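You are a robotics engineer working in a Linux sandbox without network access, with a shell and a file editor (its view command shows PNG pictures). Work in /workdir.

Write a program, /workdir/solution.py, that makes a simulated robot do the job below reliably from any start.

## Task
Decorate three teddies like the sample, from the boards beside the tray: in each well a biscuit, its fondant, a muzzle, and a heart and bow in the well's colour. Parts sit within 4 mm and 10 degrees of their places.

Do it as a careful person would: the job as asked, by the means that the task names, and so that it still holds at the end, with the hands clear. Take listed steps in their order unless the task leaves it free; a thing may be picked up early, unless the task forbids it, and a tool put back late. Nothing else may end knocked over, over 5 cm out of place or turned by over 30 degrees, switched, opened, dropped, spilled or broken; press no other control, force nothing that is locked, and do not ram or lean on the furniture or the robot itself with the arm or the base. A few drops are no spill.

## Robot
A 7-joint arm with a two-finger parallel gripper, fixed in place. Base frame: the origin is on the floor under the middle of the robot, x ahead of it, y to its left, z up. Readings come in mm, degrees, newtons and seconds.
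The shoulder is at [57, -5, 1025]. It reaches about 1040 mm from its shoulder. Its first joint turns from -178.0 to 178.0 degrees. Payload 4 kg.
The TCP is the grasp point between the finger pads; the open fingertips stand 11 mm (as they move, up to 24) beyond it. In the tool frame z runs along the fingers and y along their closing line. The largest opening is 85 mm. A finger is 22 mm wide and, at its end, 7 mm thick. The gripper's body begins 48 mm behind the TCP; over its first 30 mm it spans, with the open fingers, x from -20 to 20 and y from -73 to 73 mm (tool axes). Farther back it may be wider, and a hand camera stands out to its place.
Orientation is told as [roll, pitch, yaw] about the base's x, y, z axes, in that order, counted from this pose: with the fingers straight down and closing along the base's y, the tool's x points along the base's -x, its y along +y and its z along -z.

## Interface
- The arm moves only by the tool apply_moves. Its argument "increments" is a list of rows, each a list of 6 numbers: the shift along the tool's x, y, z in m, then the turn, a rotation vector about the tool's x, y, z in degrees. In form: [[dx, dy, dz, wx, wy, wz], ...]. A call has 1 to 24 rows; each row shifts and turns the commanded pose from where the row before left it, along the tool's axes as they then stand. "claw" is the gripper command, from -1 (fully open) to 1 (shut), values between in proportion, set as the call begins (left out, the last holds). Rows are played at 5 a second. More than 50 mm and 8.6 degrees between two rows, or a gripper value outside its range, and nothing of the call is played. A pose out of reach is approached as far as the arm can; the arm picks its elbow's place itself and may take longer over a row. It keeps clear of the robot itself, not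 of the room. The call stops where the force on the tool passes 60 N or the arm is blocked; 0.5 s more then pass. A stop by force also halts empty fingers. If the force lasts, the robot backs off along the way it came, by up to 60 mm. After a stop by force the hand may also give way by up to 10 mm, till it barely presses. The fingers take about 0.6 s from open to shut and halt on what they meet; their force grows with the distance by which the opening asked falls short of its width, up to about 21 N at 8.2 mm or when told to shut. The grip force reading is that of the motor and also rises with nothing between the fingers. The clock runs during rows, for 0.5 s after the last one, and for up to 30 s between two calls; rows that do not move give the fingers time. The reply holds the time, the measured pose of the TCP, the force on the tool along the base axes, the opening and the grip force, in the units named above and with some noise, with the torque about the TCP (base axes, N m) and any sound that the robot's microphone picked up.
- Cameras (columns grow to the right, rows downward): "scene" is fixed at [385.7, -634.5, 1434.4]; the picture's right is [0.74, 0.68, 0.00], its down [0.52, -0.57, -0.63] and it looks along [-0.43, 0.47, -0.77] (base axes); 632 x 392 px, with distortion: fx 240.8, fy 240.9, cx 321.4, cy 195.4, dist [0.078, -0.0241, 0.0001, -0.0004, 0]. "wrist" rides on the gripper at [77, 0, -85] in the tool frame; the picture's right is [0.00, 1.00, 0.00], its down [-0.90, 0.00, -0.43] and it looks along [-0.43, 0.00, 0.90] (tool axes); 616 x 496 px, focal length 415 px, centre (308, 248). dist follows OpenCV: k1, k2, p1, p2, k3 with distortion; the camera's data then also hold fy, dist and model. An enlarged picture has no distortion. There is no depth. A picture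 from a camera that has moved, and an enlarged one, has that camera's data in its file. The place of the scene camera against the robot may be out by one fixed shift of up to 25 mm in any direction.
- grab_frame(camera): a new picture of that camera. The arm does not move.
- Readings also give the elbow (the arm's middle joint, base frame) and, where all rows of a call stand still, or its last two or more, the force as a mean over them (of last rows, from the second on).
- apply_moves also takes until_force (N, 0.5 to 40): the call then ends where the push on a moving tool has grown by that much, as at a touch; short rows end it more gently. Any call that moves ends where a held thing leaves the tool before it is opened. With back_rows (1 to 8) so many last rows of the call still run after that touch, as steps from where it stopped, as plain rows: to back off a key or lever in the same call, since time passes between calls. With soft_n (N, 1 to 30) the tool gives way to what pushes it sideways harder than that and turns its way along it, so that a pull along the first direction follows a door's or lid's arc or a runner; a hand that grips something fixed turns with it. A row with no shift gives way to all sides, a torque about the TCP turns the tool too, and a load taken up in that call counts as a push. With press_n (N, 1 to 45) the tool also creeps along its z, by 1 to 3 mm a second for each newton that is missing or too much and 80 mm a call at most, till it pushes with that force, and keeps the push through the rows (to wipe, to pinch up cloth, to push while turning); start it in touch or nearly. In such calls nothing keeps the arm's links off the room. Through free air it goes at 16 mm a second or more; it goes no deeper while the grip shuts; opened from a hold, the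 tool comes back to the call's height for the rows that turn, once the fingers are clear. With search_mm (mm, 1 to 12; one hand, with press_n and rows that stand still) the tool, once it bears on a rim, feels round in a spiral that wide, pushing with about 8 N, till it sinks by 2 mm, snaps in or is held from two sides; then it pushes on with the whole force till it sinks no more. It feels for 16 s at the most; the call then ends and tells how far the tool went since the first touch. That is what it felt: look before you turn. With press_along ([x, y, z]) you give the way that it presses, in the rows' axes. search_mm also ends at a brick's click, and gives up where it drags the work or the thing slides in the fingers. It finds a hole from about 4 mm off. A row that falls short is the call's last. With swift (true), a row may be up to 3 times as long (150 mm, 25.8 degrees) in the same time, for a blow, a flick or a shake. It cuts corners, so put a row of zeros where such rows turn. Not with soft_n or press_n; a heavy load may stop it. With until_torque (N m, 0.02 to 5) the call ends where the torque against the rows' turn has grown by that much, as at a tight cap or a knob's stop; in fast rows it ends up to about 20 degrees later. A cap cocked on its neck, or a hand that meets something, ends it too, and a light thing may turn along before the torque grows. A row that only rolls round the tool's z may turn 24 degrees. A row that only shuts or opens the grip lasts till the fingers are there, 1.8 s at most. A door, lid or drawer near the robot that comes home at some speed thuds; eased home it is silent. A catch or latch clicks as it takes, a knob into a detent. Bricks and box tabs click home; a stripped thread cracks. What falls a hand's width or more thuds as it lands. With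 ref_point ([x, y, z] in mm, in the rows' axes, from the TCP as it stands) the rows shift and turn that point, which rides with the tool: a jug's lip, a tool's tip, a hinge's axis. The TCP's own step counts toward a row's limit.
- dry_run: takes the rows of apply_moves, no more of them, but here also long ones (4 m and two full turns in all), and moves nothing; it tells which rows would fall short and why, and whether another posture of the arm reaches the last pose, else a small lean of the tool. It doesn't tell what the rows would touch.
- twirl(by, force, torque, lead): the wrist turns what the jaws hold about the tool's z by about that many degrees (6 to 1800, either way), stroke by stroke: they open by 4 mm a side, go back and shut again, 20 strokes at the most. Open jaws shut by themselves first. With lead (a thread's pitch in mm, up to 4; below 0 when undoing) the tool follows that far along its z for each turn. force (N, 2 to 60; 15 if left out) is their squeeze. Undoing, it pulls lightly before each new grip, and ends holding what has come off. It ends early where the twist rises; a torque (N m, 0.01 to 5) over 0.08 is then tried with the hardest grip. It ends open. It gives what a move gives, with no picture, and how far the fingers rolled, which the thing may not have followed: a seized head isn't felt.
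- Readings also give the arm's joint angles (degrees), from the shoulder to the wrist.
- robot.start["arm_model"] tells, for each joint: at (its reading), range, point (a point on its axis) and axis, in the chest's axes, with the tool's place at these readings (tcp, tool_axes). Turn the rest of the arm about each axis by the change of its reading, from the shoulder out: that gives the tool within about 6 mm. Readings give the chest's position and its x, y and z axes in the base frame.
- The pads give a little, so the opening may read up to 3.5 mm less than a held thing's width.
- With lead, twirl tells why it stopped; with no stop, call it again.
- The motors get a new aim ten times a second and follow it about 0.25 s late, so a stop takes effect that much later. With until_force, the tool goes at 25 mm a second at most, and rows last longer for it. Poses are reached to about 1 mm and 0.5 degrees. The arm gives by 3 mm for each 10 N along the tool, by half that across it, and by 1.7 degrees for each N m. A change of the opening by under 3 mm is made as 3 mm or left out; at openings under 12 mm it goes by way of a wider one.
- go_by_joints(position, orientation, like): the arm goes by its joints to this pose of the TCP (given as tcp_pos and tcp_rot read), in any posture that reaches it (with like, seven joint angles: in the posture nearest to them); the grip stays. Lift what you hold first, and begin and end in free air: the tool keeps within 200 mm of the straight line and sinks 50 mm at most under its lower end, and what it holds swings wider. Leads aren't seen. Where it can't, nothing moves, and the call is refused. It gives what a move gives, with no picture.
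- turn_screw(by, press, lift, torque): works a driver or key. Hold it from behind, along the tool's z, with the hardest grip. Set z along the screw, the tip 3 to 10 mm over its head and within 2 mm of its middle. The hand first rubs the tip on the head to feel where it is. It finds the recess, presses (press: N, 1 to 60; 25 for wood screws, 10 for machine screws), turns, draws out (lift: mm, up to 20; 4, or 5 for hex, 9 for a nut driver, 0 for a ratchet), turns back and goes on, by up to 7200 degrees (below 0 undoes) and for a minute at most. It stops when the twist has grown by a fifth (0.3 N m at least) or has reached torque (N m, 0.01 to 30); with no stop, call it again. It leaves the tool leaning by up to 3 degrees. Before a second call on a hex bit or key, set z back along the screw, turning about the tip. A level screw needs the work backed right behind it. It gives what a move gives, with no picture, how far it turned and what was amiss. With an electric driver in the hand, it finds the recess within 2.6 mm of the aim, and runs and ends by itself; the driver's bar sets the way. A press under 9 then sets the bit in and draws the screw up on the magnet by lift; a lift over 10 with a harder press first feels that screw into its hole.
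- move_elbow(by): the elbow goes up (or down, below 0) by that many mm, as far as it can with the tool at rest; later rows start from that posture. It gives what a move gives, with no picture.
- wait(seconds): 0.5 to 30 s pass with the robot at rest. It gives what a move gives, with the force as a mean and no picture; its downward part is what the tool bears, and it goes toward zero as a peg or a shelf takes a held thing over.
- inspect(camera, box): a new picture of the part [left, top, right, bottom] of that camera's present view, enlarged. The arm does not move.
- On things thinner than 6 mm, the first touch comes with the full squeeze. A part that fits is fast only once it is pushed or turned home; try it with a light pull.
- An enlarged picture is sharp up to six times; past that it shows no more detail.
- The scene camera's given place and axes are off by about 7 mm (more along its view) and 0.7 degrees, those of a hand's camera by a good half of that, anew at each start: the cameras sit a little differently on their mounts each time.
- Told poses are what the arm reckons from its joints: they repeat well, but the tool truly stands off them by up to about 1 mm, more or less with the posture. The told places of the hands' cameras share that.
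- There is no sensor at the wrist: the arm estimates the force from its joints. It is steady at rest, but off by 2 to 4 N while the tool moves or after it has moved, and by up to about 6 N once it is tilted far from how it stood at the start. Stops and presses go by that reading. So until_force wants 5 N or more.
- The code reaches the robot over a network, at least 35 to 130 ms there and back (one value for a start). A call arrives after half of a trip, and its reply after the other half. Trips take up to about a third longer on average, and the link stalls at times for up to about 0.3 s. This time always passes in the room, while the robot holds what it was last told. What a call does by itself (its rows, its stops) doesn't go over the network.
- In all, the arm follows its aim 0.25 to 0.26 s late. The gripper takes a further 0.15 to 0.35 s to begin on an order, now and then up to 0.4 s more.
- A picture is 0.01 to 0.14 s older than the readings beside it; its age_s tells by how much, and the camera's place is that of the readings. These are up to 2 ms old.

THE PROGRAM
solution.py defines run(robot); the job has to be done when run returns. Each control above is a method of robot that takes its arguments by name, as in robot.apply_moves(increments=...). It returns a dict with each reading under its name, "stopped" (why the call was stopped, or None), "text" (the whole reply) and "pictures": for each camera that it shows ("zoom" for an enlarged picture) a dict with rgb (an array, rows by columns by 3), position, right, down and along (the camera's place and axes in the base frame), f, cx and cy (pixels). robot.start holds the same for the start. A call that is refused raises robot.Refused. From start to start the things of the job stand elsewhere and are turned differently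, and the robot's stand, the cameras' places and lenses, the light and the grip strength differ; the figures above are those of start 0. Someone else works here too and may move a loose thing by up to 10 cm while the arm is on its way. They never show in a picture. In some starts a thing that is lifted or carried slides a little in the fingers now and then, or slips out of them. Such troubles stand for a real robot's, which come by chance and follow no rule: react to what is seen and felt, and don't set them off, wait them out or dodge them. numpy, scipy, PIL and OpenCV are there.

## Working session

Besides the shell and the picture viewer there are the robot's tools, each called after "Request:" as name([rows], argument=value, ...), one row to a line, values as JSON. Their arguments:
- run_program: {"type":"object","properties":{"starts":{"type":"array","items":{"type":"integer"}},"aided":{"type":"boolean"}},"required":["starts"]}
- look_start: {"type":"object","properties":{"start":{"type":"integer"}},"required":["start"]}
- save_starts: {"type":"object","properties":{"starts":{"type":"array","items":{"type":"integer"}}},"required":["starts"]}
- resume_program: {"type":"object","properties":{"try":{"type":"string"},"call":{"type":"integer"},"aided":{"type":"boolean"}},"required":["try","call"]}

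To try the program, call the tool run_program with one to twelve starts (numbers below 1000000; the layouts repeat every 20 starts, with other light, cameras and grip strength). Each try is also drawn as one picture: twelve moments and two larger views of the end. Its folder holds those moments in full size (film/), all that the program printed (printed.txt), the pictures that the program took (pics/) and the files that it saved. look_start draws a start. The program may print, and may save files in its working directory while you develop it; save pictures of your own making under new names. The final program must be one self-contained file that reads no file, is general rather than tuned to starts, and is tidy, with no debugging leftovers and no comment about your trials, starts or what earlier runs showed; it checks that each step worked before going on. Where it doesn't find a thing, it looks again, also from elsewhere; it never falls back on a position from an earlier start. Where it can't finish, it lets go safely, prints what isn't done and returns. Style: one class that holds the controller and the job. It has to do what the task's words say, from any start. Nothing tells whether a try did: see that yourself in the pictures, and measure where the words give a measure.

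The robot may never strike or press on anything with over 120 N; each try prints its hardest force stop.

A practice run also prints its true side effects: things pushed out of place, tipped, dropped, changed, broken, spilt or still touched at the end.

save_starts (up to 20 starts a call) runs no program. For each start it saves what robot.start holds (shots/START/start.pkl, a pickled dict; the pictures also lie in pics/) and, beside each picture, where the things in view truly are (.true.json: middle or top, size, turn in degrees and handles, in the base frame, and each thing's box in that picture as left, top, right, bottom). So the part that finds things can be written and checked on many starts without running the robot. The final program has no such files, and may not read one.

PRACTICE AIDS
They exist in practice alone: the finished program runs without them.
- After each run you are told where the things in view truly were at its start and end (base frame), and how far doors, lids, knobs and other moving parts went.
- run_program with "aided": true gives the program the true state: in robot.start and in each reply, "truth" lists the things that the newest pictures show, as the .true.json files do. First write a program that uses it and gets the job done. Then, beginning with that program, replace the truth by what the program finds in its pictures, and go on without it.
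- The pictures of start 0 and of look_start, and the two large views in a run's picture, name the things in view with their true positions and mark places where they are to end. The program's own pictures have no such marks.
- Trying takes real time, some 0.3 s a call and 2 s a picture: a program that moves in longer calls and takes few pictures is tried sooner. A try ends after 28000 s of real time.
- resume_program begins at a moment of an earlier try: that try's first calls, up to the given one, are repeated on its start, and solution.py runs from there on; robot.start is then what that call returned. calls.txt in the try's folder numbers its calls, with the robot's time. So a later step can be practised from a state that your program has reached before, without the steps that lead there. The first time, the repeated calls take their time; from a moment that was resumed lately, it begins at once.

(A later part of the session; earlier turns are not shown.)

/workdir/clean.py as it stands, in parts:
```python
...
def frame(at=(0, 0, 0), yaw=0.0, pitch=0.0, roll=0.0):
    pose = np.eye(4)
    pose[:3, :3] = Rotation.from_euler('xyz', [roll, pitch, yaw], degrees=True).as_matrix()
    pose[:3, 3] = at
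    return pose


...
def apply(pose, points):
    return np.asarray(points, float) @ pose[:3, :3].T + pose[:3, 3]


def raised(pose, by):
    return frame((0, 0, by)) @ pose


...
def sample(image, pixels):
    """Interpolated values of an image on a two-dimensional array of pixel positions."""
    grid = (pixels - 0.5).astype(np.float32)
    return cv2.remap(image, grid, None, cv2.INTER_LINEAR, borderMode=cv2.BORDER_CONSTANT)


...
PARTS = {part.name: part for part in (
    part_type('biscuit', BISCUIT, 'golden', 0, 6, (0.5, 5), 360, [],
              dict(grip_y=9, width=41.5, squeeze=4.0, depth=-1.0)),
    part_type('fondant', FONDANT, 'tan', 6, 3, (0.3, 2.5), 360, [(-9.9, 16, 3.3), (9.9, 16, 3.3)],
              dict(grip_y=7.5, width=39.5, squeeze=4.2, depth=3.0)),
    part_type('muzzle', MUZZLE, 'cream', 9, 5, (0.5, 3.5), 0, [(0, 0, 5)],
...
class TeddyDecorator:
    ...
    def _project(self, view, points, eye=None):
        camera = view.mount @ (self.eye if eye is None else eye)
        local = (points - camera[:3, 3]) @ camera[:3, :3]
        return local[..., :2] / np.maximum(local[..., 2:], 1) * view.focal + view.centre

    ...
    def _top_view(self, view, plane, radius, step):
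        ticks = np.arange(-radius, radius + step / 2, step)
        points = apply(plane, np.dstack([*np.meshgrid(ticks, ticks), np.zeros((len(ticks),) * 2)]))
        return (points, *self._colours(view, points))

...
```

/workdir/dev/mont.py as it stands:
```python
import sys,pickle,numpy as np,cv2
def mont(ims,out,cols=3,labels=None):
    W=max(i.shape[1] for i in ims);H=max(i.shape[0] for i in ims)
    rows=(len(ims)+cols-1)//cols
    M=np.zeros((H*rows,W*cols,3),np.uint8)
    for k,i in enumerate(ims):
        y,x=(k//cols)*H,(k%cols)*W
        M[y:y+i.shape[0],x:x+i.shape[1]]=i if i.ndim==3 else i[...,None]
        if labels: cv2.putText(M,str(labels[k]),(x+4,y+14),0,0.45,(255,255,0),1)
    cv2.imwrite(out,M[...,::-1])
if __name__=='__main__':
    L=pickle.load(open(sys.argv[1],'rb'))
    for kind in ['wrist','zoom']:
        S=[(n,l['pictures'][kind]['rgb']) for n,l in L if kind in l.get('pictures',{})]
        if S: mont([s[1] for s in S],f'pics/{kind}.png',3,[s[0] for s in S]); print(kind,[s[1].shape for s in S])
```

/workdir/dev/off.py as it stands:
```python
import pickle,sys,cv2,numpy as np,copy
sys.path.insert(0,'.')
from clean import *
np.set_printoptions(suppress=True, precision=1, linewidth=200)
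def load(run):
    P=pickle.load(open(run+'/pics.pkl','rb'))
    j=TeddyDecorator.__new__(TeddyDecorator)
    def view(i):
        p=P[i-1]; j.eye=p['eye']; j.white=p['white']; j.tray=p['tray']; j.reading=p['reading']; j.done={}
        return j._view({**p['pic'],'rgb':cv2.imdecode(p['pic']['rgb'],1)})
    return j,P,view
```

Request:
run_program(starts=[9,7,6])

```text
start 9: the program ran to its end; ended at 868 s after 573 calls; force stops 0; side effects: none; picture: runs/016_start9/film.png
truly, at the start (base frame, mm): teddy tray middle [438.0, 395.0, 754.0], turned -47.0 degrees; bare teddy biscuit middle [176.0, 655.0, 765.0], turned -41.0 degrees; fondant teddy cover middle [620.0, 229.0, 764.0], turned -49.0 degrees; tummy heart middle [652.0, 68.0, 764.0], turned -49.0 degrees; sugar bow middle [550.0, 139.0, 765.0], turned -49.0 degrees; bare teddy biscuit middle [238.0, 601.0, 765.0], turned -41.0 degrees; fondant teddy cover middle [674.0, 167.0, 764.0], turned -49.0 degrees; tummy heart middle [547.0, 188.0, 764.0], turned -49.0 degrees; sugar bow middle [603.0, 78.0, 765.0], turned -49.0 degrees; bare teddy biscuit middle [300.0, 548.0, 765.0], turned -41.0 degrees; fondant teddy cover middle [728.0, 106.0, 764.0], turned -49.0 degrees; sugar muzzle middle [243.0, 469.0, 764.0], turned -41.0 degrees; tummy heart middle [599.0, 128.0, 764.0], turned -49.0 degrees; sugar bow middle [656.0, 18.0, 764.0], turned -49.0 degrees
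truly, at the end (base frame, mm): teddy tray middle [438.0, 395.0, 754.0], turned -47.0 degrees; bare teddy biscuit middle [176.0, 655.0, 765.0], turned -41.0 degrees; fondant teddy cover middle [618.0, 227.0, 764.0], turned -49.0 degrees; tummy heart middle [651.0, 68.0, 764.0], turned -51.0 degrees; sugar bow middle [550.0, 138.0, 765.0], turned -49.0 degrees; bare teddy biscuit middle [238.0, 601.0, 765.0], turned -41.0 degrees; fondant teddy cover middle [673.0, 165.0, 764.0], turned -49.0 degrees; tummy heart middle [547.0, 187.0, 764.0], turned -52.0 degrees; sugar bow middle [604.0, 79.0, 765.0], turned -48.0 degrees; bare teddy biscuit middle [300.0, 548.0, 765.0], turned -41.0 degrees; fondant teddy cover middle [726.0, 104.0, 764.0], turned -48.0 degrees; tummy heart middle [599.0, 128.0, 764.0], turned -50.0 degrees; sugar bow middle [657.0, 18.0, 764.0], turned -48.0 degrees; drying board middle [635.0, 133.0, 756.0], turned -49.0 degrees; pink gift box lid middle [945.0, 90.0, 787.0], turned to -0.0 degrees (shut 0.0, open 125.0); kitchen scale middle [843.0, 253.0, 759.0], turned -45.0 degrees
truly, parts that move: kitchen scale tare button slides from 0 (shut) to 2 (open) mm: -0 at the start, -0 to -0 on the way, -0 at the end; pink gift box lid turns from 0 (shut) to 125 (open) degrees: -0 at the start, -0 to -0 on the way, -0 at the end
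cpu 27 pics 58 notes 0

start 7: the program ran to its end; ended at 866 s after 580 calls; force stops 0; side effects: none; picture: runs/016_start7/film.png
truly, at the start (base frame, mm): teddy tray middle [525.0, 380.0, 754.0], turned -44.0 degrees; bare teddy biscuit middle [270.0, 639.0, 765.0], turned -49.0 degrees; fondant teddy cover middle [675.0, 213.0, 764.0], turned -39.0 degrees; sugar muzzle middle [251.0, 514.0, 764.0], turned -49.0 degrees; tummy heart middle [735.0, 61.0, 764.0], turned -39.0 degrees; bare teddy biscuit middle [324.0, 577.0, 765.0], turned -49.0 degrees; fondant teddy cover middle [739.0, 162.0, 764.0], turned -39.0 degrees; sugar muzzle middle [280.0, 480.0, 764.0], turned -49.0 degrees; tummy heart middle [610.0, 161.0, 764.0], turned -39.0 degrees; bare teddy biscuit middle [378.0, 515.0, 765.0], turned -49.0 degrees; fondant teddy cover middle [803.0, 111.0, 764.0], turned -39.0 degrees; sugar muzzle middle [310.0, 446.0, 764.0], turned -49.0 degrees; tummy heart middle [673.0, 111.0, 764.0], turned -39.0 degrees; sample teddy middle [200.0, 575.0, 763.0], turned -49.0 degrees; biscuit board middle [285.0, 543.0, 756.0], turned -49.0 degrees; fondant bear middle [380.0, 685.0, 758.0]
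truly, at the end (base frame, mm): teddy tray middle [525.0, 380.0, 754.0], turned -44.0 degrees; bare teddy biscuit middle [271.0, 639.0, 765.0], turned -49.0 degrees; fondant teddy cover middle [676.0, 214.0, 764.0], turned -38.0 degrees; sugar muzzle middle [252.0, 513.0, 764.0], turned -54.0 degrees; tummy heart middle [735.0, 60.0, 764.0], turned -41.0 degrees; bare teddy biscuit middle [324.0, 577.0, 765.0], turned -49.0 degrees; fondant teddy cover middle [740.0, 163.0, 764.0], turned -38.0 degrees; sugar muzzle middle [282.0, 479.0, 764.0], turned -57.0 degrees; tummy heart middle [610.0, 160.0, 764.0], turned -40.0 degrees; sugar bow middle [686.0, 62.0, 765.0], turned -39.0 degrees; bare teddy biscuit middle [378.0, 515.0, 765.0], turned -49.0 degrees; fondant teddy cover middle [803.0, 110.0, 764.0], turned -39.0 degrees; sugar muzzle middle [311.0, 445.0, 764.0], turned -52.0 degrees; tummy heart middle [672.0, 110.0, 764.0], turned -41.0 degrees; sugar bow middle [747.0, 11.0, 764.0], turned -39.0 degrees; drying board middle [707.0, 122.0, 756.0], turned -39.0 degrees
truly, parts that move: kitchen scale tare button slides from 0 (shut) to 2 (open) mm: -0 at the start, -0 to -0 on the way, -0 at the end; pink gift box lid turns from 0 (shut) to 125 (open) degrees: -0 at the start, -0 to -0 on the way, -0 at the end
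cpu 27 pics 60 notes 0

start 6: the program ran to its end; ended at 868 s after 577 calls; force stops 0; side effects: none; picture: runs/016_start6/film.png
truly, at the start (base frame, mm): teddy tray middle [438.0, 437.0, 754.0], turned -48.0 degrees; bare teddy biscuit middle [195.0, 714.0, 765.0], turned -45.0 degrees; fondant teddy cover middle [594.0, 303.0, 764.0], turned -41.0 degrees; sugar muzzle middle [184.0, 588.0, 764.0], turned -45.0 degrees; tummy heart middle [649.0, 149.0, 764.0], turned -41.0 degrees; sugar bow middle [538.0, 204.0, 765.0], turned -41.0 degrees; bare teddy biscuit middle [253.0, 656.0, 765.0], turned -45.0 degrees; fondant teddy cover middle [656.0, 250.0, 764.0], turned -41.0 degrees; sugar muzzle middle [216.0, 556.0, 764.0], turned -45.0 degrees; tummy heart middle [527.0, 253.0, 764.0], turned -41.0 degrees; sugar bow middle [599.0, 152.0, 765.0], turned -41.0 degrees; bare teddy biscuit middle [311.0, 598.0, 765.0], turned -45.0 degrees; fondant teddy cover middle [719.0, 197.0, 764.0], turned -41.0 degrees; sugar muzzle middle [248.0, 524.0, 764.0], turned -45.0 degrees; tummy heart middle [588.0, 201.0, 764.0], turned -41.0 degrees; biscuit board middle [216.0, 620.0, 756.0], turned -45.0 degrees
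truly, at the end (base frame, mm): teddy tray middle [438.0, 437.0, 754.0], turned -48.0 degrees; bare teddy biscuit middle [195.0, 714.0, 765.0], turned -45.0 degrees; fondant teddy cover middle [593.0, 301.0, 764.0], turned -40.0 degrees; sugar muzzle middle [185.0, 588.0, 764.0], turned -43.0 degrees; tummy heart middle [648.0, 148.0, 764.0], turned -42.0 degrees; sugar bow middle [538.0, 204.0, 765.0], turned -41.0 degrees; bare teddy biscuit middle [253.0, 656.0, 765.0], turned -45.0 degrees; fondant teddy cover middle [656.0, 249.0, 764.0], turned -41.0 degrees; sugar muzzle middle [217.0, 556.0, 764.0], turned -43.0 degrees; tummy heart middle [528.0, 251.0, 764.0], turned -44.0 degrees; sugar bow middle [599.0, 151.0, 765.0], turned -41.0 degrees; bare teddy biscuit middle [311.0, 598.0, 765.0], turned -45.0 degrees; fondant teddy cover middle [719.0, 196.0, 764.0], turned -41.0 degrees; sugar muzzle middle [248.0, 524.0, 764.0], turned -43.0 degrees; tummy heart middle [588.0, 199.0, 764.0], turned -44.0 degrees; sugar bow middle [660.0, 100.0, 764.0], turned -41.0 degrees
cpu 27 pics 58 notes 0
```

```bash
cd /workdir; for s in 9 7 6; do echo == $s; cat runs/016_start$s/x.txt; done
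```

```text
== 9
fon d: 38.0/9 38.4/9 38.4/9 38.0/11 38.8/11 38.8/12 38.4/14 38.8/12 dent 0.0
fon a: 38.0/7 38.4/9 38.0/11 38.4/9 38.4/11 38.8/12 38.8/11 38.4/14 dent -0.3
fon b: 38.0/8 38.4/8 38.0/11 38.0/10 38.0/9 38.4/9 38.4/9 37.6/9 dent 2.7
muz c: 12.4/15 12.4/16 12.4/12 12.0/17 12.0/15 12.0/13 12.0/14 12.0/14 dent 4.2
muz d: 12.4/14 12.0/16 12.0/16 12.0/15 12.0/15 12.0/15 12.0/13 12.0/14 dent 4.7
muz a: 12.4/15 12.4/13 12.4/12 12.4/12 12.4/11 12.4/11 12.4/12 12.4/11 dent 3.9
hea b: 17.2/14 17.2/12 17.2/15 17.2/12 17.2/12 17.2/12 17.2/12 17.2/12 dent 2.7
hea c: 16.8/15 17.2/11 17.2/12 16.8/13 16.8/11 16.8/11 16.8/12 16.8/14 dent 3.6
hea d: 17.2/14 17.2/13 17.2/14 17.2/12 17.2/12 17.2/12 17.2/15 17.2/12 dent 1.2
bow a: 18.8/13 18.8/12 18.8/12 18.8/12 18.8/12 18.8/12 18.8/11 18.8/12 dent 4.5
bow b: 19.2/14 19.2/15 19.2/12 19.2/12 19.2/12 19.2/12 19.2/12 19.2/11 dent 4.5
bow c: 18.0/8 18.0/5 18.0/6 17.6/9 18.0/6 17.6/8 18.0/5 17.6/9 dent 11.6
== 7
fon a: 37.5/11 37.5/10 38.1/7 37.5/8 37.5/9 37.5/8 37.5/8 37.5/9 dent -0.3
fon b: 37.5/8 37.5/10 38.1/6 37.5/7 37.5/8 37.5/9 38.1/6 37.5/8 dent 0.0
fon c: 37.2/9 37.5/7 37.5/8 37.5/7 37.5/8 37.5/9 38.1/7 37.5/9 dent -0.5
muz d: 13.2/16 13.2/16 13.2/15 12.9/17 12.9/17 12.9/17 12.9/19 12.9/15 dent -2.2
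muz a: 12.9/18 12.9/16 12.9/16 12.9/16 12.9/16 12.9/16 12.9/15 12.9/18 dent -1.3
muz b: 13.2/15 12.9/16 12.9/14 12.9/16 12.9/15 12.9/17 12.9/16 12.9/16 dent -2.7
hea c: 17.7/17 17.7/15 17.7/17 17.7/13 17.7/17 17.7/13 17.7/16 17.7/12 dent 1.2
hea d: 17.7/15 17.7/15 17.7/12 17.7/14 17.7/11 17.7/15 17.7/12 17.1/15 dent 1.0
hea a: 18.0/16 17.7/16 18.0/14 17.7/16 18.0/13 17.7/16 18.0/14 17.7/16 dent -1.4
bow b: 19.2/14 19.2/12 19.2/14 19.2/12 19.2/12 19.2/12 19.2/12 19.2/12 dent 4.6
bow c: 19.5/16 19.2/12 19.2/12 19.2/12 19.2/12 19.2/15 19.2/12 19.2/12 dent 4.3
bow d: 19.5/15 19.5/16 19.5/14 19.5/16 19.5/14 19.5/16 19.5/14 19.5/16 dent 2.5
== 6
fon a: 37.9/8 37.9/8 37.9/7 37.6/8 37.6/8 37.6/8 37.6/7 37.6/8 dent -0.1
fon b: 37.6/8 37.9/7 37.9/8 37.9/8 37.9/9 37.9/8 37.9/8 38.4/8 dent -0.5
fon c: 37.9/10 37.6/8 37.6/8 37.9/8 37.9/8 38.4/11 38.4/11 38.4/12 dent -0.8
muz d: 13.2/14 13.2/16 13.2/16 13.2/13 13.2/15 13.2/16 13.2/14 13.2/15 dent -2.7
muz a: 12.8/14 12.8/14 12.8/14 12.8/14 12.8/14 12.8/16 12.8/15 12.8/10 dent 1.1
muz b: 13.2/14 12.8/14 12.8/13 12.8/14 12.8/14 12.8/15 12.8/14 12.8/14 dent -1.8
hea c: 18.0/13 18.0/13 18.0/13 18.0/13 18.0/14 18.0/12 18.0/12 18.0/12 dent -1.0
hea d: 18.0/11 18.0/12 18.0/12 18.0/12 18.0/13 18.0/12 18.0/12 18.0/12 dent -1.4
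hea a: 18.0/12 18.0/12 18.0/12 18.0/12 18.0/12 18.0/12 18.0/11 18.0/13 dent -0.2
bow b: 19.6/12 19.6/12 19.6/12 19.6/12 19.6/12 19.6/12 19.6/12 19.6/13 dent 2.1
bow c: 19.6/13 19.6/12 19.6/12 19.6/13 19.6/12 19.6/12 19.6/12 19.6/12 dent 1.8
bow d: 19.6/12 19.6/12 19.6/12 19.6/12 19.6/11 19.6/12 19.9/12 19.9/12 dent 1.6
```

```bash
cd /workdir && awk '/FILL 0 muzzle/{f=1} f' runs/015_start4/log.txt | grep -vE "locate|trayfit|scan" | cut -c1-175 | head -64
```

```text
  312 c204 p50 FILL 0 muzzle
  316 c208 p52  measure muzzle cream None (142.6 550.5 762.2 y-35.4 t0.0) m 0.97 true(143 550 z762-767 y-43 t0 14x14x5) 
  323 c212 p52   grip ask 12.5 w 13.5 F 2.3 [143.2, 550.6, 785.4] [-0.2, 0.1, -125.4]
  324 c213 p52   grip ask 9.3 w 12.5 F 11.3 [143.2, 550.6, 785.4] [-0.2, 0.1, -125.4]
  326 c214 p52  pick muzzle True lean 0 w 12.5 F 11.0 true(143 550 z783-788 y-43 t0 14x14x5)
  330 c216 p53   held muzzle [ 0.1  1.  -0. ] m 1.00 dots 1 (345.7 470.2 782.9 y-36.3 t0.1) true(346 469 z783-788 y-44 t0 14x14x5) w 12.5 10.9
  341 c227 p55  measure muzzle cream 0 (343.5 468.3 767.1 y-35.4 t0.0) m 1.00 true(344 468 z764-769 y-45 t0 14x14x5) [ 0.  -1.3  2.8  0.   0.  -0. ]
  350 c234 p55   grip ask 12.5 w 12.7 F 1.6 [343.7, 468.5, 790.9] [0.1, 0.0, -125.4]
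  352 c235 p55   grip ask 9.3 w 12.0 F 15.7 [343.8, 468.5, 790.9] [0.1, 0.0, -125.4]
  353 c236 p55  pick muzzle True lean 0 w 12.0 F 15.8 true(344 467 z780-785 y-45 t1 14x14x5)
  355 c238 p56 !!   held muzzle [-0.1  2.1  0. ] m 0.93 dots 1 (345.6 470.9 782.7 y-36.4 t0.0) true(344 469 z780-785 y-46 t1 14x14x5) w 12.0 15.8
  367 c249 p58  measure muzzle cream 0 (342.8 467.1 764.2 y-35.4 t0.0) m 1.00 true(343 467 z764-769 y-46 t0 14x14x5) [ 0.3 -2.6 -0.1  0.   0.   0. ]
  374 c253 p58   grip ask 12.5 w 12.5 F 3.6 [342.5, 466.4, 788.6] [0.0, 0.1, -125.6]
  375 c254 p58   grip ask 9.3 w 12.0 F 12.8 [342.5, 466.4, 788.7] [0.0, 0.1, -125.6]
  376 c255 p58  pick muzzle True lean 0 w 12.0 F 13.3 true(343 467 z783-788 y-46 t0 14x14x5)
  378 c257 p59   held muzzle [-0.3  0.1 -0. ] m 0.88 dots 1 (344.1 469.3 783.3 y-36.4 t0.0) true(344 469 z783-788 y-47 t0 14x14x5) w 12.0 13.2
  387 c265 p61  measure muzzle cream 0 (343.8 468.3 764.2 y-35.4 t0.0) m 1.00 true(344 468 z764-769 y-47 t0 14x14x5) [ 0.2 -1.  -0.1  0.   0.  -0. ]
  387 c265 p61 FILL 0 heart
  392 c269 p63  measure heart pink None (637.1 101.8 762.2 y-44.4 t0.0) m 0.98 true(637 102 z762-766 y-45 t0 19x17x4) 
  398 c273 p63   grip ask 17.7 w 18.7 F 1.4 [638.7, 103.3, 784.8] [-0.1, 0.1, -134.4]
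  401 c274 p63   grip ask 14.5 w 17.2 F 10.0 [638.7, 103.2, 784.9] [-0.1, 0.1, -134.4]
  403 c275 p63  pick heart True lean 0 w 17.2 F 9.9 true(637 102 z784-788 y-45 t0 19x17x4)
  410 c278 p64   held heart [0.3 0.7 1.8] m 0.92 dots 0 (331.5 451.4 783.6 y-34.2 t0.1) true(331 451 z783-788 y-37 t0 19x17x4) w 17.2 10.1
  420 c286 p66  measure heart pink 0 (330.5 451.2 765.2 y-39.8 t0.0) m 0.99 true(331 451 z764-769 y-40 t0 19x17x4) [-0.3 -0.4  0.9  0.   0.  -3.7]
  420 c286 p66 FILL 1 heart
  443 c300 p73  measure heart purple None (524.1 215.3 762.2 y-43.9 t0.0) m 0.99 true(524 215 z762-767 y-45 t0 19x17x4) 
  449 c304 p73   grip ask 17.7 w 18.7 F 1.3 [525.8, 216.3, 785.1] [0.0, -0.2, -133.9]
  451 c305 p73   grip ask 14.5 w 17.2 F 9.5 [525.8, 216.3, 785.1] [0.0, -0.2, -133.9]
  452 c306 p73  pick heart True lean 0 w 17.2 F 9.8 true(524 215 z783-788 y-46 t0 19x17x4)
  456 c308 p74   held heart [ 0.3  0.  -0.1] m 0.88 dots 0 (400.4 400.9 783.1 y-35.6 t0.1) true(400 400 z783-788 y-38 t0 19x17x4) w 17.2 9.7
  466 c316 p76  measure heart purple 1 (400.9 400.7 764.2 y-38.7 t0.0) m 0.99 true(401 401 z764-769 y-39 t0 19x17x4) [ 1.  -0.5  0.   0.   0.  -3.2]
  466 c316 p76 FILL 2 heart
  470 c320 p78  measure heart green None (580.5 158.5 762.2 y-44.2 t0.0) m 0.99 true(580 159 z762-766 y-45 t0 19x17x4) 
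  478 c326 p78   grip ask 17.7 w 18.5 F 2.9 [581.8, 159.5, 784.9] [-0.2, 0.1, -134.0]
  480 c327 p78   grip ask 14.5 w 17.2 F 13.6 [581.8, 159.5, 784.9] [-0.2, 0.1, -134.0]
  482 c328 p78  pick heart True lean 0 w 17.2 F 14.0 true(581 159 z783-788 y-45 t0 19x17x4)
  486 c330 p79   held heart [-0.1  0.7  1.1] m 0.98 dots 0 (471.0 352.2 783.3 y-34.9 t0.2) true(470 351 z783-788 y-37 t0 19x17x4) w 17.2 13.8
  495 c338 p81  measure heart green 2 (471.0 350.7 764.2 y-38.9 t0.0) m 0.99 true(471 351 z764-769 y-39 t0 19x17x4) [ 0.5 -0.4 -0.   0.   0.  -3.2]
  495 c338 p81 FILL 0 bow
  498 c342 p83  measure bow pink None (530.8 165.7 762.2 y-44.8 t0.0) m 0.97 true(531 166 z762-767 y-45 t0 21x10x5) 
  506 c347 p83   grip ask 19.7 w 20.3 F 3.0 [530.7, 165.6, 785.5] [0.2, 0.1, -135.0]
  508 c348 p83   grip ask 16.5 w 19.5 F 15.4 [530.8, 165.6, 785.6] [0.2, 0.1, -135.0]
  509 c349 p83  pick bow True lean 0 w 19.5 F 16.0 true(531 166 z783-788 y-45 t0 21x10x5)
  516 c352 p84   held bow [-0.6  1.6 -0.2] m 1.00 dots 0 (354.3 482.8 783.6 y-36.0 t0.1) true(354 481 z781-786 y-36 t0 21x10x5) w 19.5 15.4
  527 c363 p86  measure bow pink 0 (352.9 480.9 766.3 y-35.9 t0.0) m 0.99 true(353 481 z764-769 y-36 t0 21x10x5) [ 0.1 -1.2  2.   0.   0.  -0.1]
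  536 c370 p86   grip ask 19.7 w 20.3 F 1.6 [352.9, 481.1, 788.8] [-0.1, 0.0, -126.0]
  538 c371 p86   grip ask 16.5 w 19.2 F 15.2 [352.9, 481.1, 788.8] [-0.1, 0.0, -126.0]
  539 c372 p86  pick bow True lean 0 w 19.2 F 15.7 true(353 481 z781-786 y-36 t0 21x10x5)
  540 c374 p87   held bow [-0.3  1.6  0.1] m 0.98 dots 0 (354.6 483.7 783.4 y-35.8 t0.0) true(354 482 z781-786 y-36 t0 21x10x5) w 19.2 15.2
  550 c382 p89  measure bow pink 0 (353.0 480.3 765.1 y-36.1 t0.0) m 0.96 true(353 480 z764-769 y-36 t0 21x10x5) [ 0.7 -1.6  0.8  0.   0.  -0.2]
  550 c382 p89 FILL 1 bow
  555 c386 p91  measure bow purple None (587.3 109.1 762.4 y-44.8 t0.0) m 1.00 true(587 109 z762-767 y-45 t0 21x10x5) 
  564 c393 p91   grip ask 19.7 w 20.3 F 3.3 [587.4, 108.2, 785.2] [-0.1, 0.1, -135.0]
  565 c394 p91   grip ask 16.5 w 18.7 F 12.4 [587.4, 108.1, 785.3] [-0.1, 0.1, -135.0]
  567 c395 p91  pick bow True lean 0 w 18.7 F 12.1 true(588 109 z783-788 y-45 t1 21x10x5)
  573 c398 p92   held bow [ 0.2 -0.1 -0.5] m 1.00 dots 0 (422.5 432.7 783.1 y-35.7 t0.1) true(423 432 z783-788 y-36 t1 21x10x5) w 18.7 12.9
  583 c406 p94  measure bow purple 1 (423.4 432.4 766.0 y-30.5 t12.6) m 0.92 true(423 432 z764-769 y-35 t0 21x10x5) [  0.5   0.2   1.8  -5.  -11.6   4.2]
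  594 c414 p94   grip ask 16.5 w 18.5 F 10.1 [423.8, 432.5, 789.3] [0.1, 0.0, -120.4]
  595 c415 p94  pick bow True lean 0 w 18.5 F 9.9 true(423 432 z782-787 y-30 t0 21x10x5)
  597 c417 p95 !!   held bow [0.3 0.8 7.2] m 1.00 dots 0 (423.5 432.9 783.4 y-27.8 t0.2) true(423 432 z779-789 y-34 t12 21x10x5) w 18.5 9.2
  609 c428 p97  measure bow purple 1 (426.1 427.7 765.4 y-32.5 t21.2) m 0.90 true(426 428 z764-769 y-40 t0 21x10x5) [  5.2  -2.    1.2  -2.2 -21.    2.2]
  616 c432 p97   grip ask 19.7 w 19.5 F 5.1 [426.5, 427.7, 788.6] [0.0, -0.2, -122.4]
  618 c433 p97   grip ask 16.5 w 18.5 F 10.9 [426.7, 427.9, 788.6] [0.0, -0.1, -122.4]
  619 c434 p97  pick bow True lean 0 w 18.5 F 10.2 true(426 427 z782-787 y-33 t1 21x10x5)
```

```bash
cd /workdir && for s in 3 5; do echo == $s; grep -E "FILL|!!|held" runs/015_start$s/log.txt | grep -vE "scan" | cut -c1-165 | awk '/FILL/{h=$0;next} /!!/{if(h)print h; h=""; print}' | head -24; done
```

```text
== 3
   63 c25 p10 FILL 2 biscuit
   83 c39 p12 !! stop [450.5, 362.2, 806.0] [0.4, 0.2, 0.1] 38.0 stopped in row 18: the held thing left the tool; the commanded pose is -6.0
   83 c39 p12 !!  put failed biscuit [450.5, 362.2, 806.0] true(415 388 z759-765 y-48 t0 60x60x6)
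  233 c146 p38 FILL 2 fondant
  251 c157 p40 !! stop [488.0, 328.2, 802.2] [0.4, -0.3, 0.3] 35.2 stopped in row 15: the held thing left the tool; the commanded pose is 1.3
  251 c157 p40 !!  put failed fondant [488.0, 328.2, 802.2] true(530 299 z755-758 y-44 t0 58x58x4)
  261 c165 p43 !! stop [536.0, 305.0, 782.5] [0.1, -0.8, 1.0] 50.4 stopped in row 6: the force on the tool changed by as much as was aske 7.2
  271 c173 p43 !!  pick fondant False lean 0 w 50.4 F 0.1 true(530 299 z755-758 y-44 t0 58x58x4)
  291 c190 p46 !!  pick fondant False lean 0 w 50.4 F 0.0 true(530 299 z755-758 y-44 t0 58x58x4)
  312 c207 p49 !!  pick fondant False lean 0 w 50.4 F 0.0 true(530 299 z755-758 y-44 t0 58x58x4)
  332 c223 p52 !!  pick fondant False lean 0 w 49.9 F 0.0 true(530 299 z755-758 y-44 t0 58x58x4)
  352 c239 p55 !!  pick fondant False lean 0 w 49.9 F 0.2 true(531 299 z755-758 y-44 t0 58x58x4)
  373 c256 p58 !!  pick fondant False lean 0 w 51.3 F 0.0 true(531 299 z755-758 y-44 t0 58x58x4)
  373 c256 p58 !! fill failed 2 fondant
  558 c395 p92 FILL 2 fondant
  587 c416 p97 !!  pick fondant False lean 0 w 50.4 F 0.0 true(531 299 z755-758 y-44 t0 58x58x4)
  607 c433 p100 !!  pick fondant False lean 0 w 50.4 F 0.0 true(531 300 z755-758 y-44 t0 58x58x4)
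  627 c449 p103 !!  pick fondant False lean 0 w 49.9 F 0.0 true(532 300 z755-758 y-44 t0 58x58x4)
  647 c465 p106 !!  pick fondant False lean 0 w 49.9 F 0.0 true(532 300 z755-758 y-44 t0 58x58x4)
  667 c481 p109 !!  pick fondant False lean 0 w 49.9 F 0.1 true(532 300 z755-758 y-44 t0 58x58x4)
  686 c497 p112 !!  pick fondant False lean 0 w 51.3 F 0.1 true(532 300 z755-758 y-44 t0 58x58x4)
  707 c514 p115 !!  pick fondant False lean 0 w 51.3 F 0.0 true(532 300 z755-758 y-44 t0 58x58x4)
  707 c514 p115 !! fill failed 2 fondant
== 5
   60 c25 p10 FILL 2 biscuit
   76 c36 p12 !! stop [445.5, 452.1, 806.5] [-1.2, 1.0, -1.3] 37.7 stopped in row 6: the held thing left the tool; the commanded pose is  -14.5
   76 c36 p12 !!  put failed biscuit [445.5, 452.1, 806.5] true(418 476 z755-774 y-49 t12 60x60x6)
   94 c50 p15 !!  pick biscuit False lean 0 w 52.5 F 0.2 true(418 475 z754-774 y-54 t12 60x60x6)
  115 c67 p18 !!  pick biscuit False lean 0 w 52.5 F 0.1 true(420 473 z753-774 y-57 t12 60x60x6)
  136 c84 p21 !!  pick biscuit False lean 0 w 52.5 F 0.0 true(421 471 z752-773 y-60 t12 60x60x6)
  155 c98 p24 !!  pick biscuit False lean 0 w 52.9 F 0.0 true(423 469 z752-773 y-63 t12 60x60x6)
  173 c112 p27 !!  pick biscuit False lean 0 w 52.9 F 0.3 true(433 454 z748-769 y-62 t12 60x60x6)
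  205 c136 p33 FILL 1 biscuit
  223 c147 p35 !! stop [497.4, 390.1, 806.0] [-0.4, 1.9, -2.0] 37.7 stopped in row 13: the held thing left the tool; the commanded pose is -4.7
  223 c147 p35 !!  put failed biscuit [497.4, 390.1, 806.0] true(449 439 z754-766 y-47 t5 60x60x6)
  237 c158 p38 !! stop [454.6, 445.1, 782.5] [-1.1, 0.8, -0.1] 42.2 stopped in row 4: the held thing left the tool; the commanded pose is  -10.2
  245 c163 p38 !!  pick biscuit False lean 0 w 52.5 F 0.1 true(445 444 z754-765 y-42 t4 60x60x6)
  405 c284 p64 FILL 2 muzzle
  417 c293 p66 !! stop [336.2, 415.4, 785.2] [0.7, 0.0, 1.4] 11.8 stopped in row 4: the held thing left the tool; the commanded pose is  -20.3
  446 c319 p75 !!  measure muzzle cream 2 (598.2 269.8 763.7 y-48.3 t0.0) m 0.92 true(600 270 z764-769 y-50 t0 14x14x5) [-0.5 -0.5  0.1  0.   0.  -0. ]
  446 c319 p75 FILL 1 muzzle
  463 c330 p77 !! stop [519.7, 343.7, 805.9] [-1.3, 0.2, -1.7] 9.2 stopped in row 14: the held thing left the tool; the commanded pose is -1.0
  463 c330 p77 !!  put failed muzzle [519.7, 343.7, 805.9] true(485 365 z764-769 y-61 t0 14x14x5)
```

```bash
cd /workdir && cat > dev/crop.py <<'EOF'
from off import *
from mont import mont
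TN={'biscuit':'bare teddy biscuit','fondant':'fondant teddy cover','heart':'tummy heart','bow':'sugar bow','muzzle':'sugar muzzle'}
ims=[];labs=[]
for run in sys.argv[1:]:
    j,P,view=load(run); seen={}
    for i,p in enumerate(P,1):
        if p['tray'] is None or not p['tag'].endswith(('find','check')): continue
        for t in p['truth']:
            k=p['tag'].split()[0]
            if t['name']==TN[k] and k in('heart','bow','muzzle'):
                key=(k,int(round(t['tilt']/30))); 
                if seen.get(key,0)>=2: continue
                v=view(i); c=np.array(t['centre'],float)
                if np.linalg.norm(v.tool[:2,3]-c[:2])>70: continue
                u=j._project(v,c).astype(int)
                if not(50<u[0]<566 and 50<u[1]<446) or v.clear[u[1],u[0]]<1: continue
                seen[key]=seen.get(key,0)+1
                im=cv2.imdecode(p['pic']['rgb'],1)[u[1]-45:u[1]+45,u[0]-45:u[0]+45]
                ims.append(cv2.resize((255*(im/255)**.75).astype(np.uint8),None,fx=2.4,fy=2.4,interpolation=cv2.INTER_CUBIC)); labs.append(f"{k} t{t['tilt']:.0f} p{i}")
o=np.argsort(labs); mont([ims[i] for i in o],'pics/a.png',8,[labs[i] for i in o])
EOF
python dev/crop.py runs/015_start{4,9}
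```

```text
(no output)
```

View /workdir/pics/a.png

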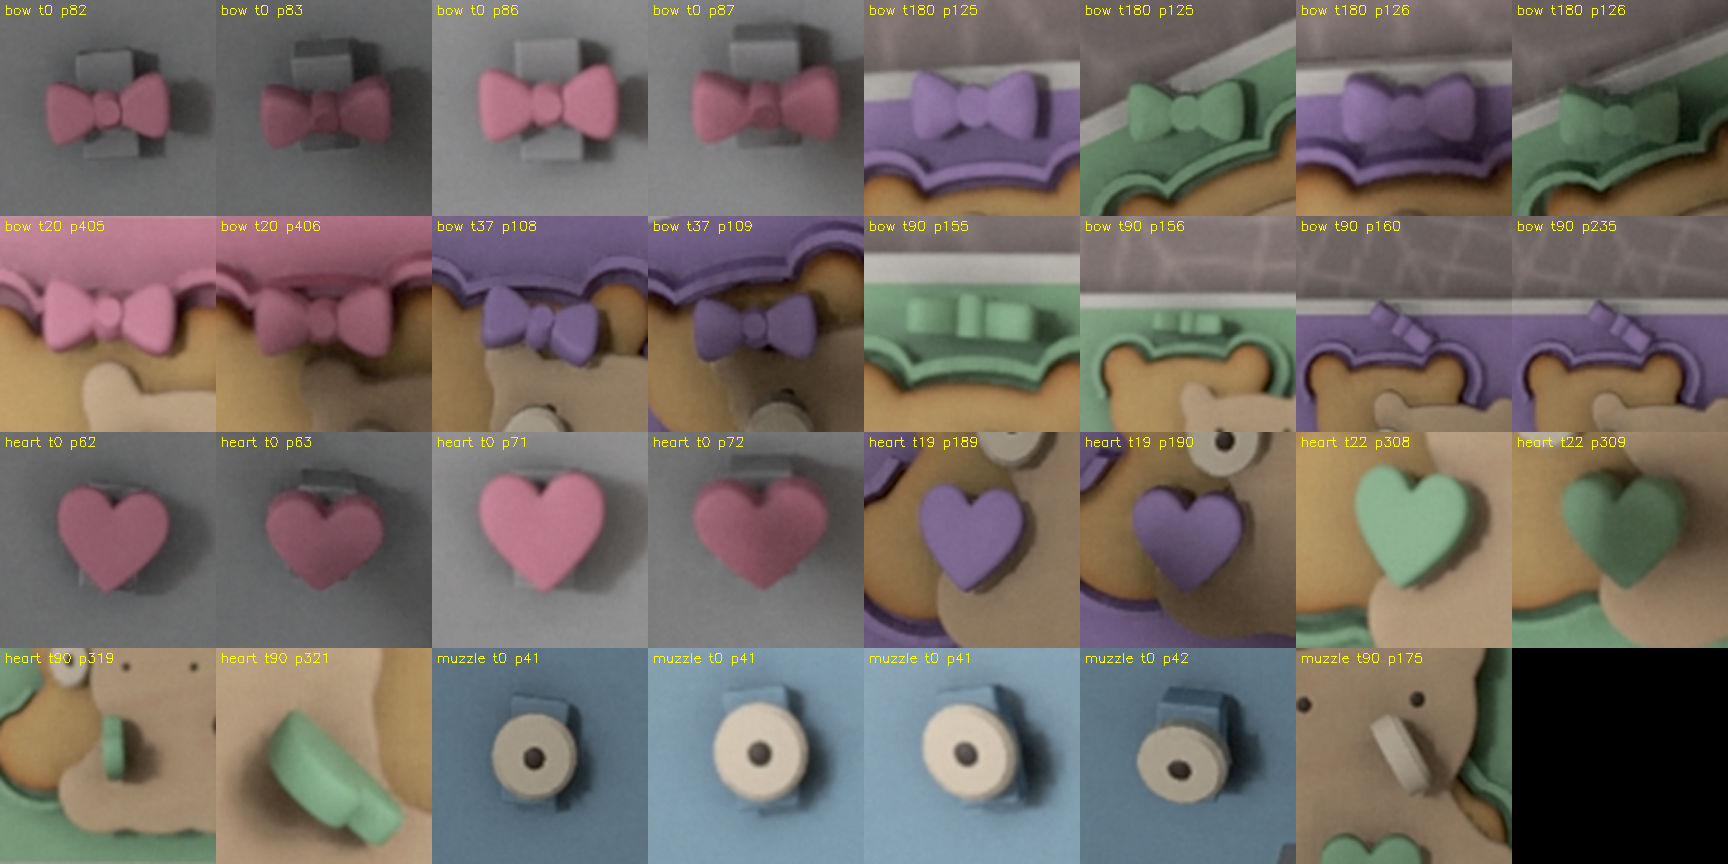

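```bash
cd /workdir && cat > dev/t1.py <<'EOF'
from off import *
from mont import mont
import json,glob,collections
R=collections.defaultdict(list)
for s in range(20):
    T=[]
    for f in glob.glob(f'shots/{s}/pics/*.true.json'):
        d=json.load(open(f)); T+=d if isinstance(d,list) else d.get('things',[])
    tr=[t for t in T if t['name']=='teddy tray'][0]; I=np.linalg.inv(frame(tr['centre'],tr['yaw']))
    for t in T:
        if 'centre' in t: R[t['name']].append(np.r_[apply(I,t['centre'])[:2],t['size'][:2],t['foot_top_z'][1]-755])
for k,v in R.items(): v=np.array(v); print(k,v.min(0).round(),v.max(0).round())
j,P,view=load('runs/015_start1')
ims=[]
def top(i,plane,r,st):
    v=view(i); pts,_,_=j._top_view(v,plane,r,st); im=cv2.imdecode(P[i-1]['pic']['rgb'],1)
    return (255*(sample(im,j._project(v,pts))[::-1]/255)**.7).astype(np.uint8).copy()
tray=P[20]['tray']
a=top(4,raised(tray,4),50,0.2)
cv2.polylines(a,[np.round((PARTS['biscuit'].points[:,:2]+(0,4))*(5,-5)+250).astype(np.int32)],True,(255,0,0))
idx=[i for i,p in enumerate(P,1) if p['reading']['tcp_pos'][2]>900]; print(idx)
b=top(idx[-3],raised(tray,7)@frame((300,-40,0)),250,1); c=top(idx[-2],raised(tray,7)@frame((-300,-40,0)),250,1); d=top(len(P),tray,250,1)
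mont([a,b,c,d],'pics/a.png',4,list('abcd'))
EOF
python dev/t1.py
```

```text
Traceback (most recent call last):
  File "/workdir/dev/t1.py", line 11, in <module>
    if 'centre' in t: R[t['name']].append(np.r_[apply(I,t['centre'])[:2],t['size'][:2],t['foot_top_z'][1]-755])
                                                                         ~^^^^^^^^
KeyError: 'size'
```

View /workdir/pics/a.png

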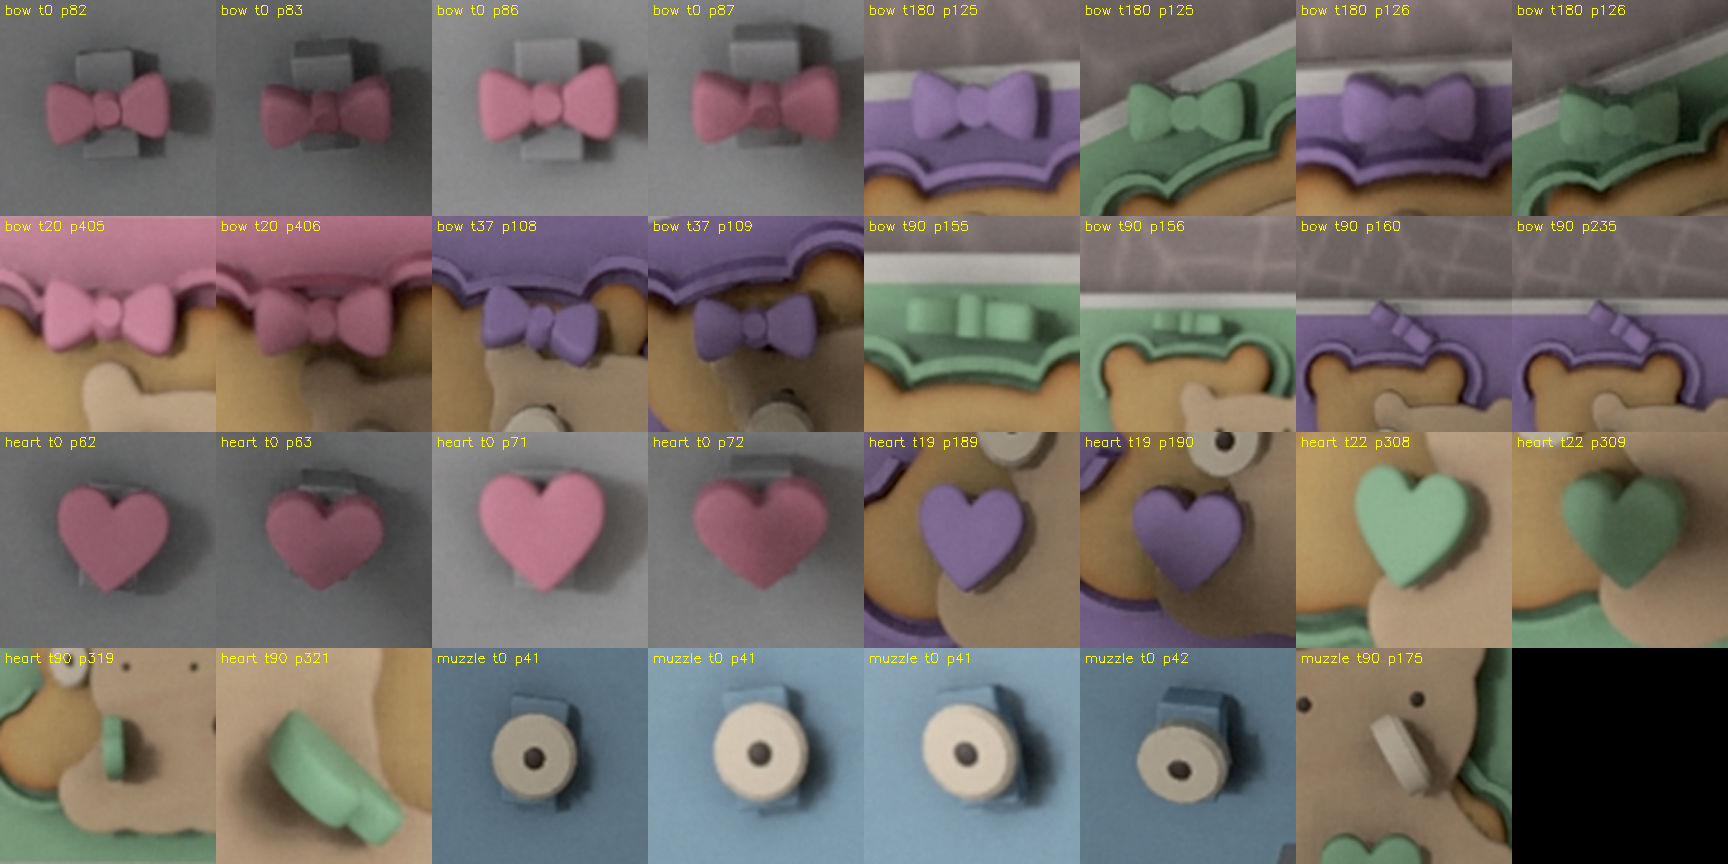

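```bash
cd /workdir && sed -i "s/if 'centre' in t:/if 'size' in t and 'foot_top_z' in t:/" dev/t1.py && python dev/t1.py
```

```text
teddy tray [ -0.  -0. 270. 100.   4.] [  0.   0. 270. 100.   4.]
bare teddy biscuit [-432.  -83.   60.   60.   13.] [-200.   71.   60.   60.   13.]
fondant teddy cover [195. -45.  58.  58.  10.] [436. 143.  58.  58.  11.]
tummy heart [ 176. -120.   19.   17.   11.] [390.  58.  19.  17.  12.]
sugar bow [ 213. -156.   21.   10.   12.] [431.  45.  21.  10.  12.]
drying board [279. -77. 250. 190.   7.] [305.  64. 250. 190.   7.]
sugar muzzle [-330. -144.   14.   14.   12.] [-187.  -37.   14.   14.   12.]
biscuit board [-314.  -99.  250.  190.    7.] [-285.   -3.  250.  190.    7.]
sample teddy [-391. -148.   74.   88.   16.] [-369.  -32.   74.   88.   16.]
rolling pin [ 65. 149. 228.  26.  21.] [117. 216. 228.  26.  21.]
[1, 7, 8, 82, 83, 84, 85, 86, 98]
```

View /workdir/pics/a.png

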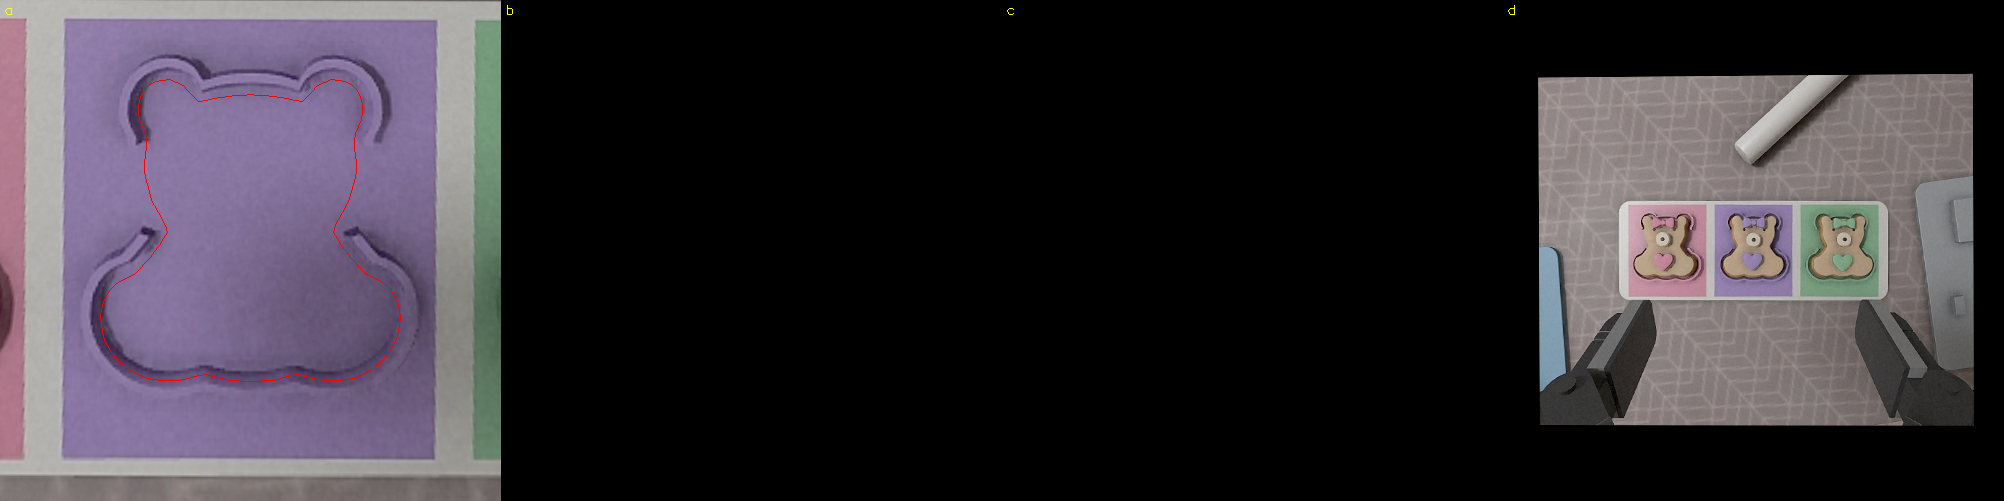

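```bash
cd /workdir && sed -i 's/^b=top.*/b=top(83,raised(tray,7)@frame((300,0,0)),150,.5); c=top(82,raised(tray,7)@frame((-300,0,0)),150,.5); b=top(84,raised(tray,7)@frame((300,0,0)),150,.5) if b.mean()<20 else b;  c=top(83,raised(tray,7)@frame((-300,0,0)),150,.5) if c.mean()<20 else c/; s/^mont.*/mont([b,c],"pics\/a.png",2,list("bc"))/' dev/t1.py && python dev/t1.py >/dev/null
```

```text
(no output)
```

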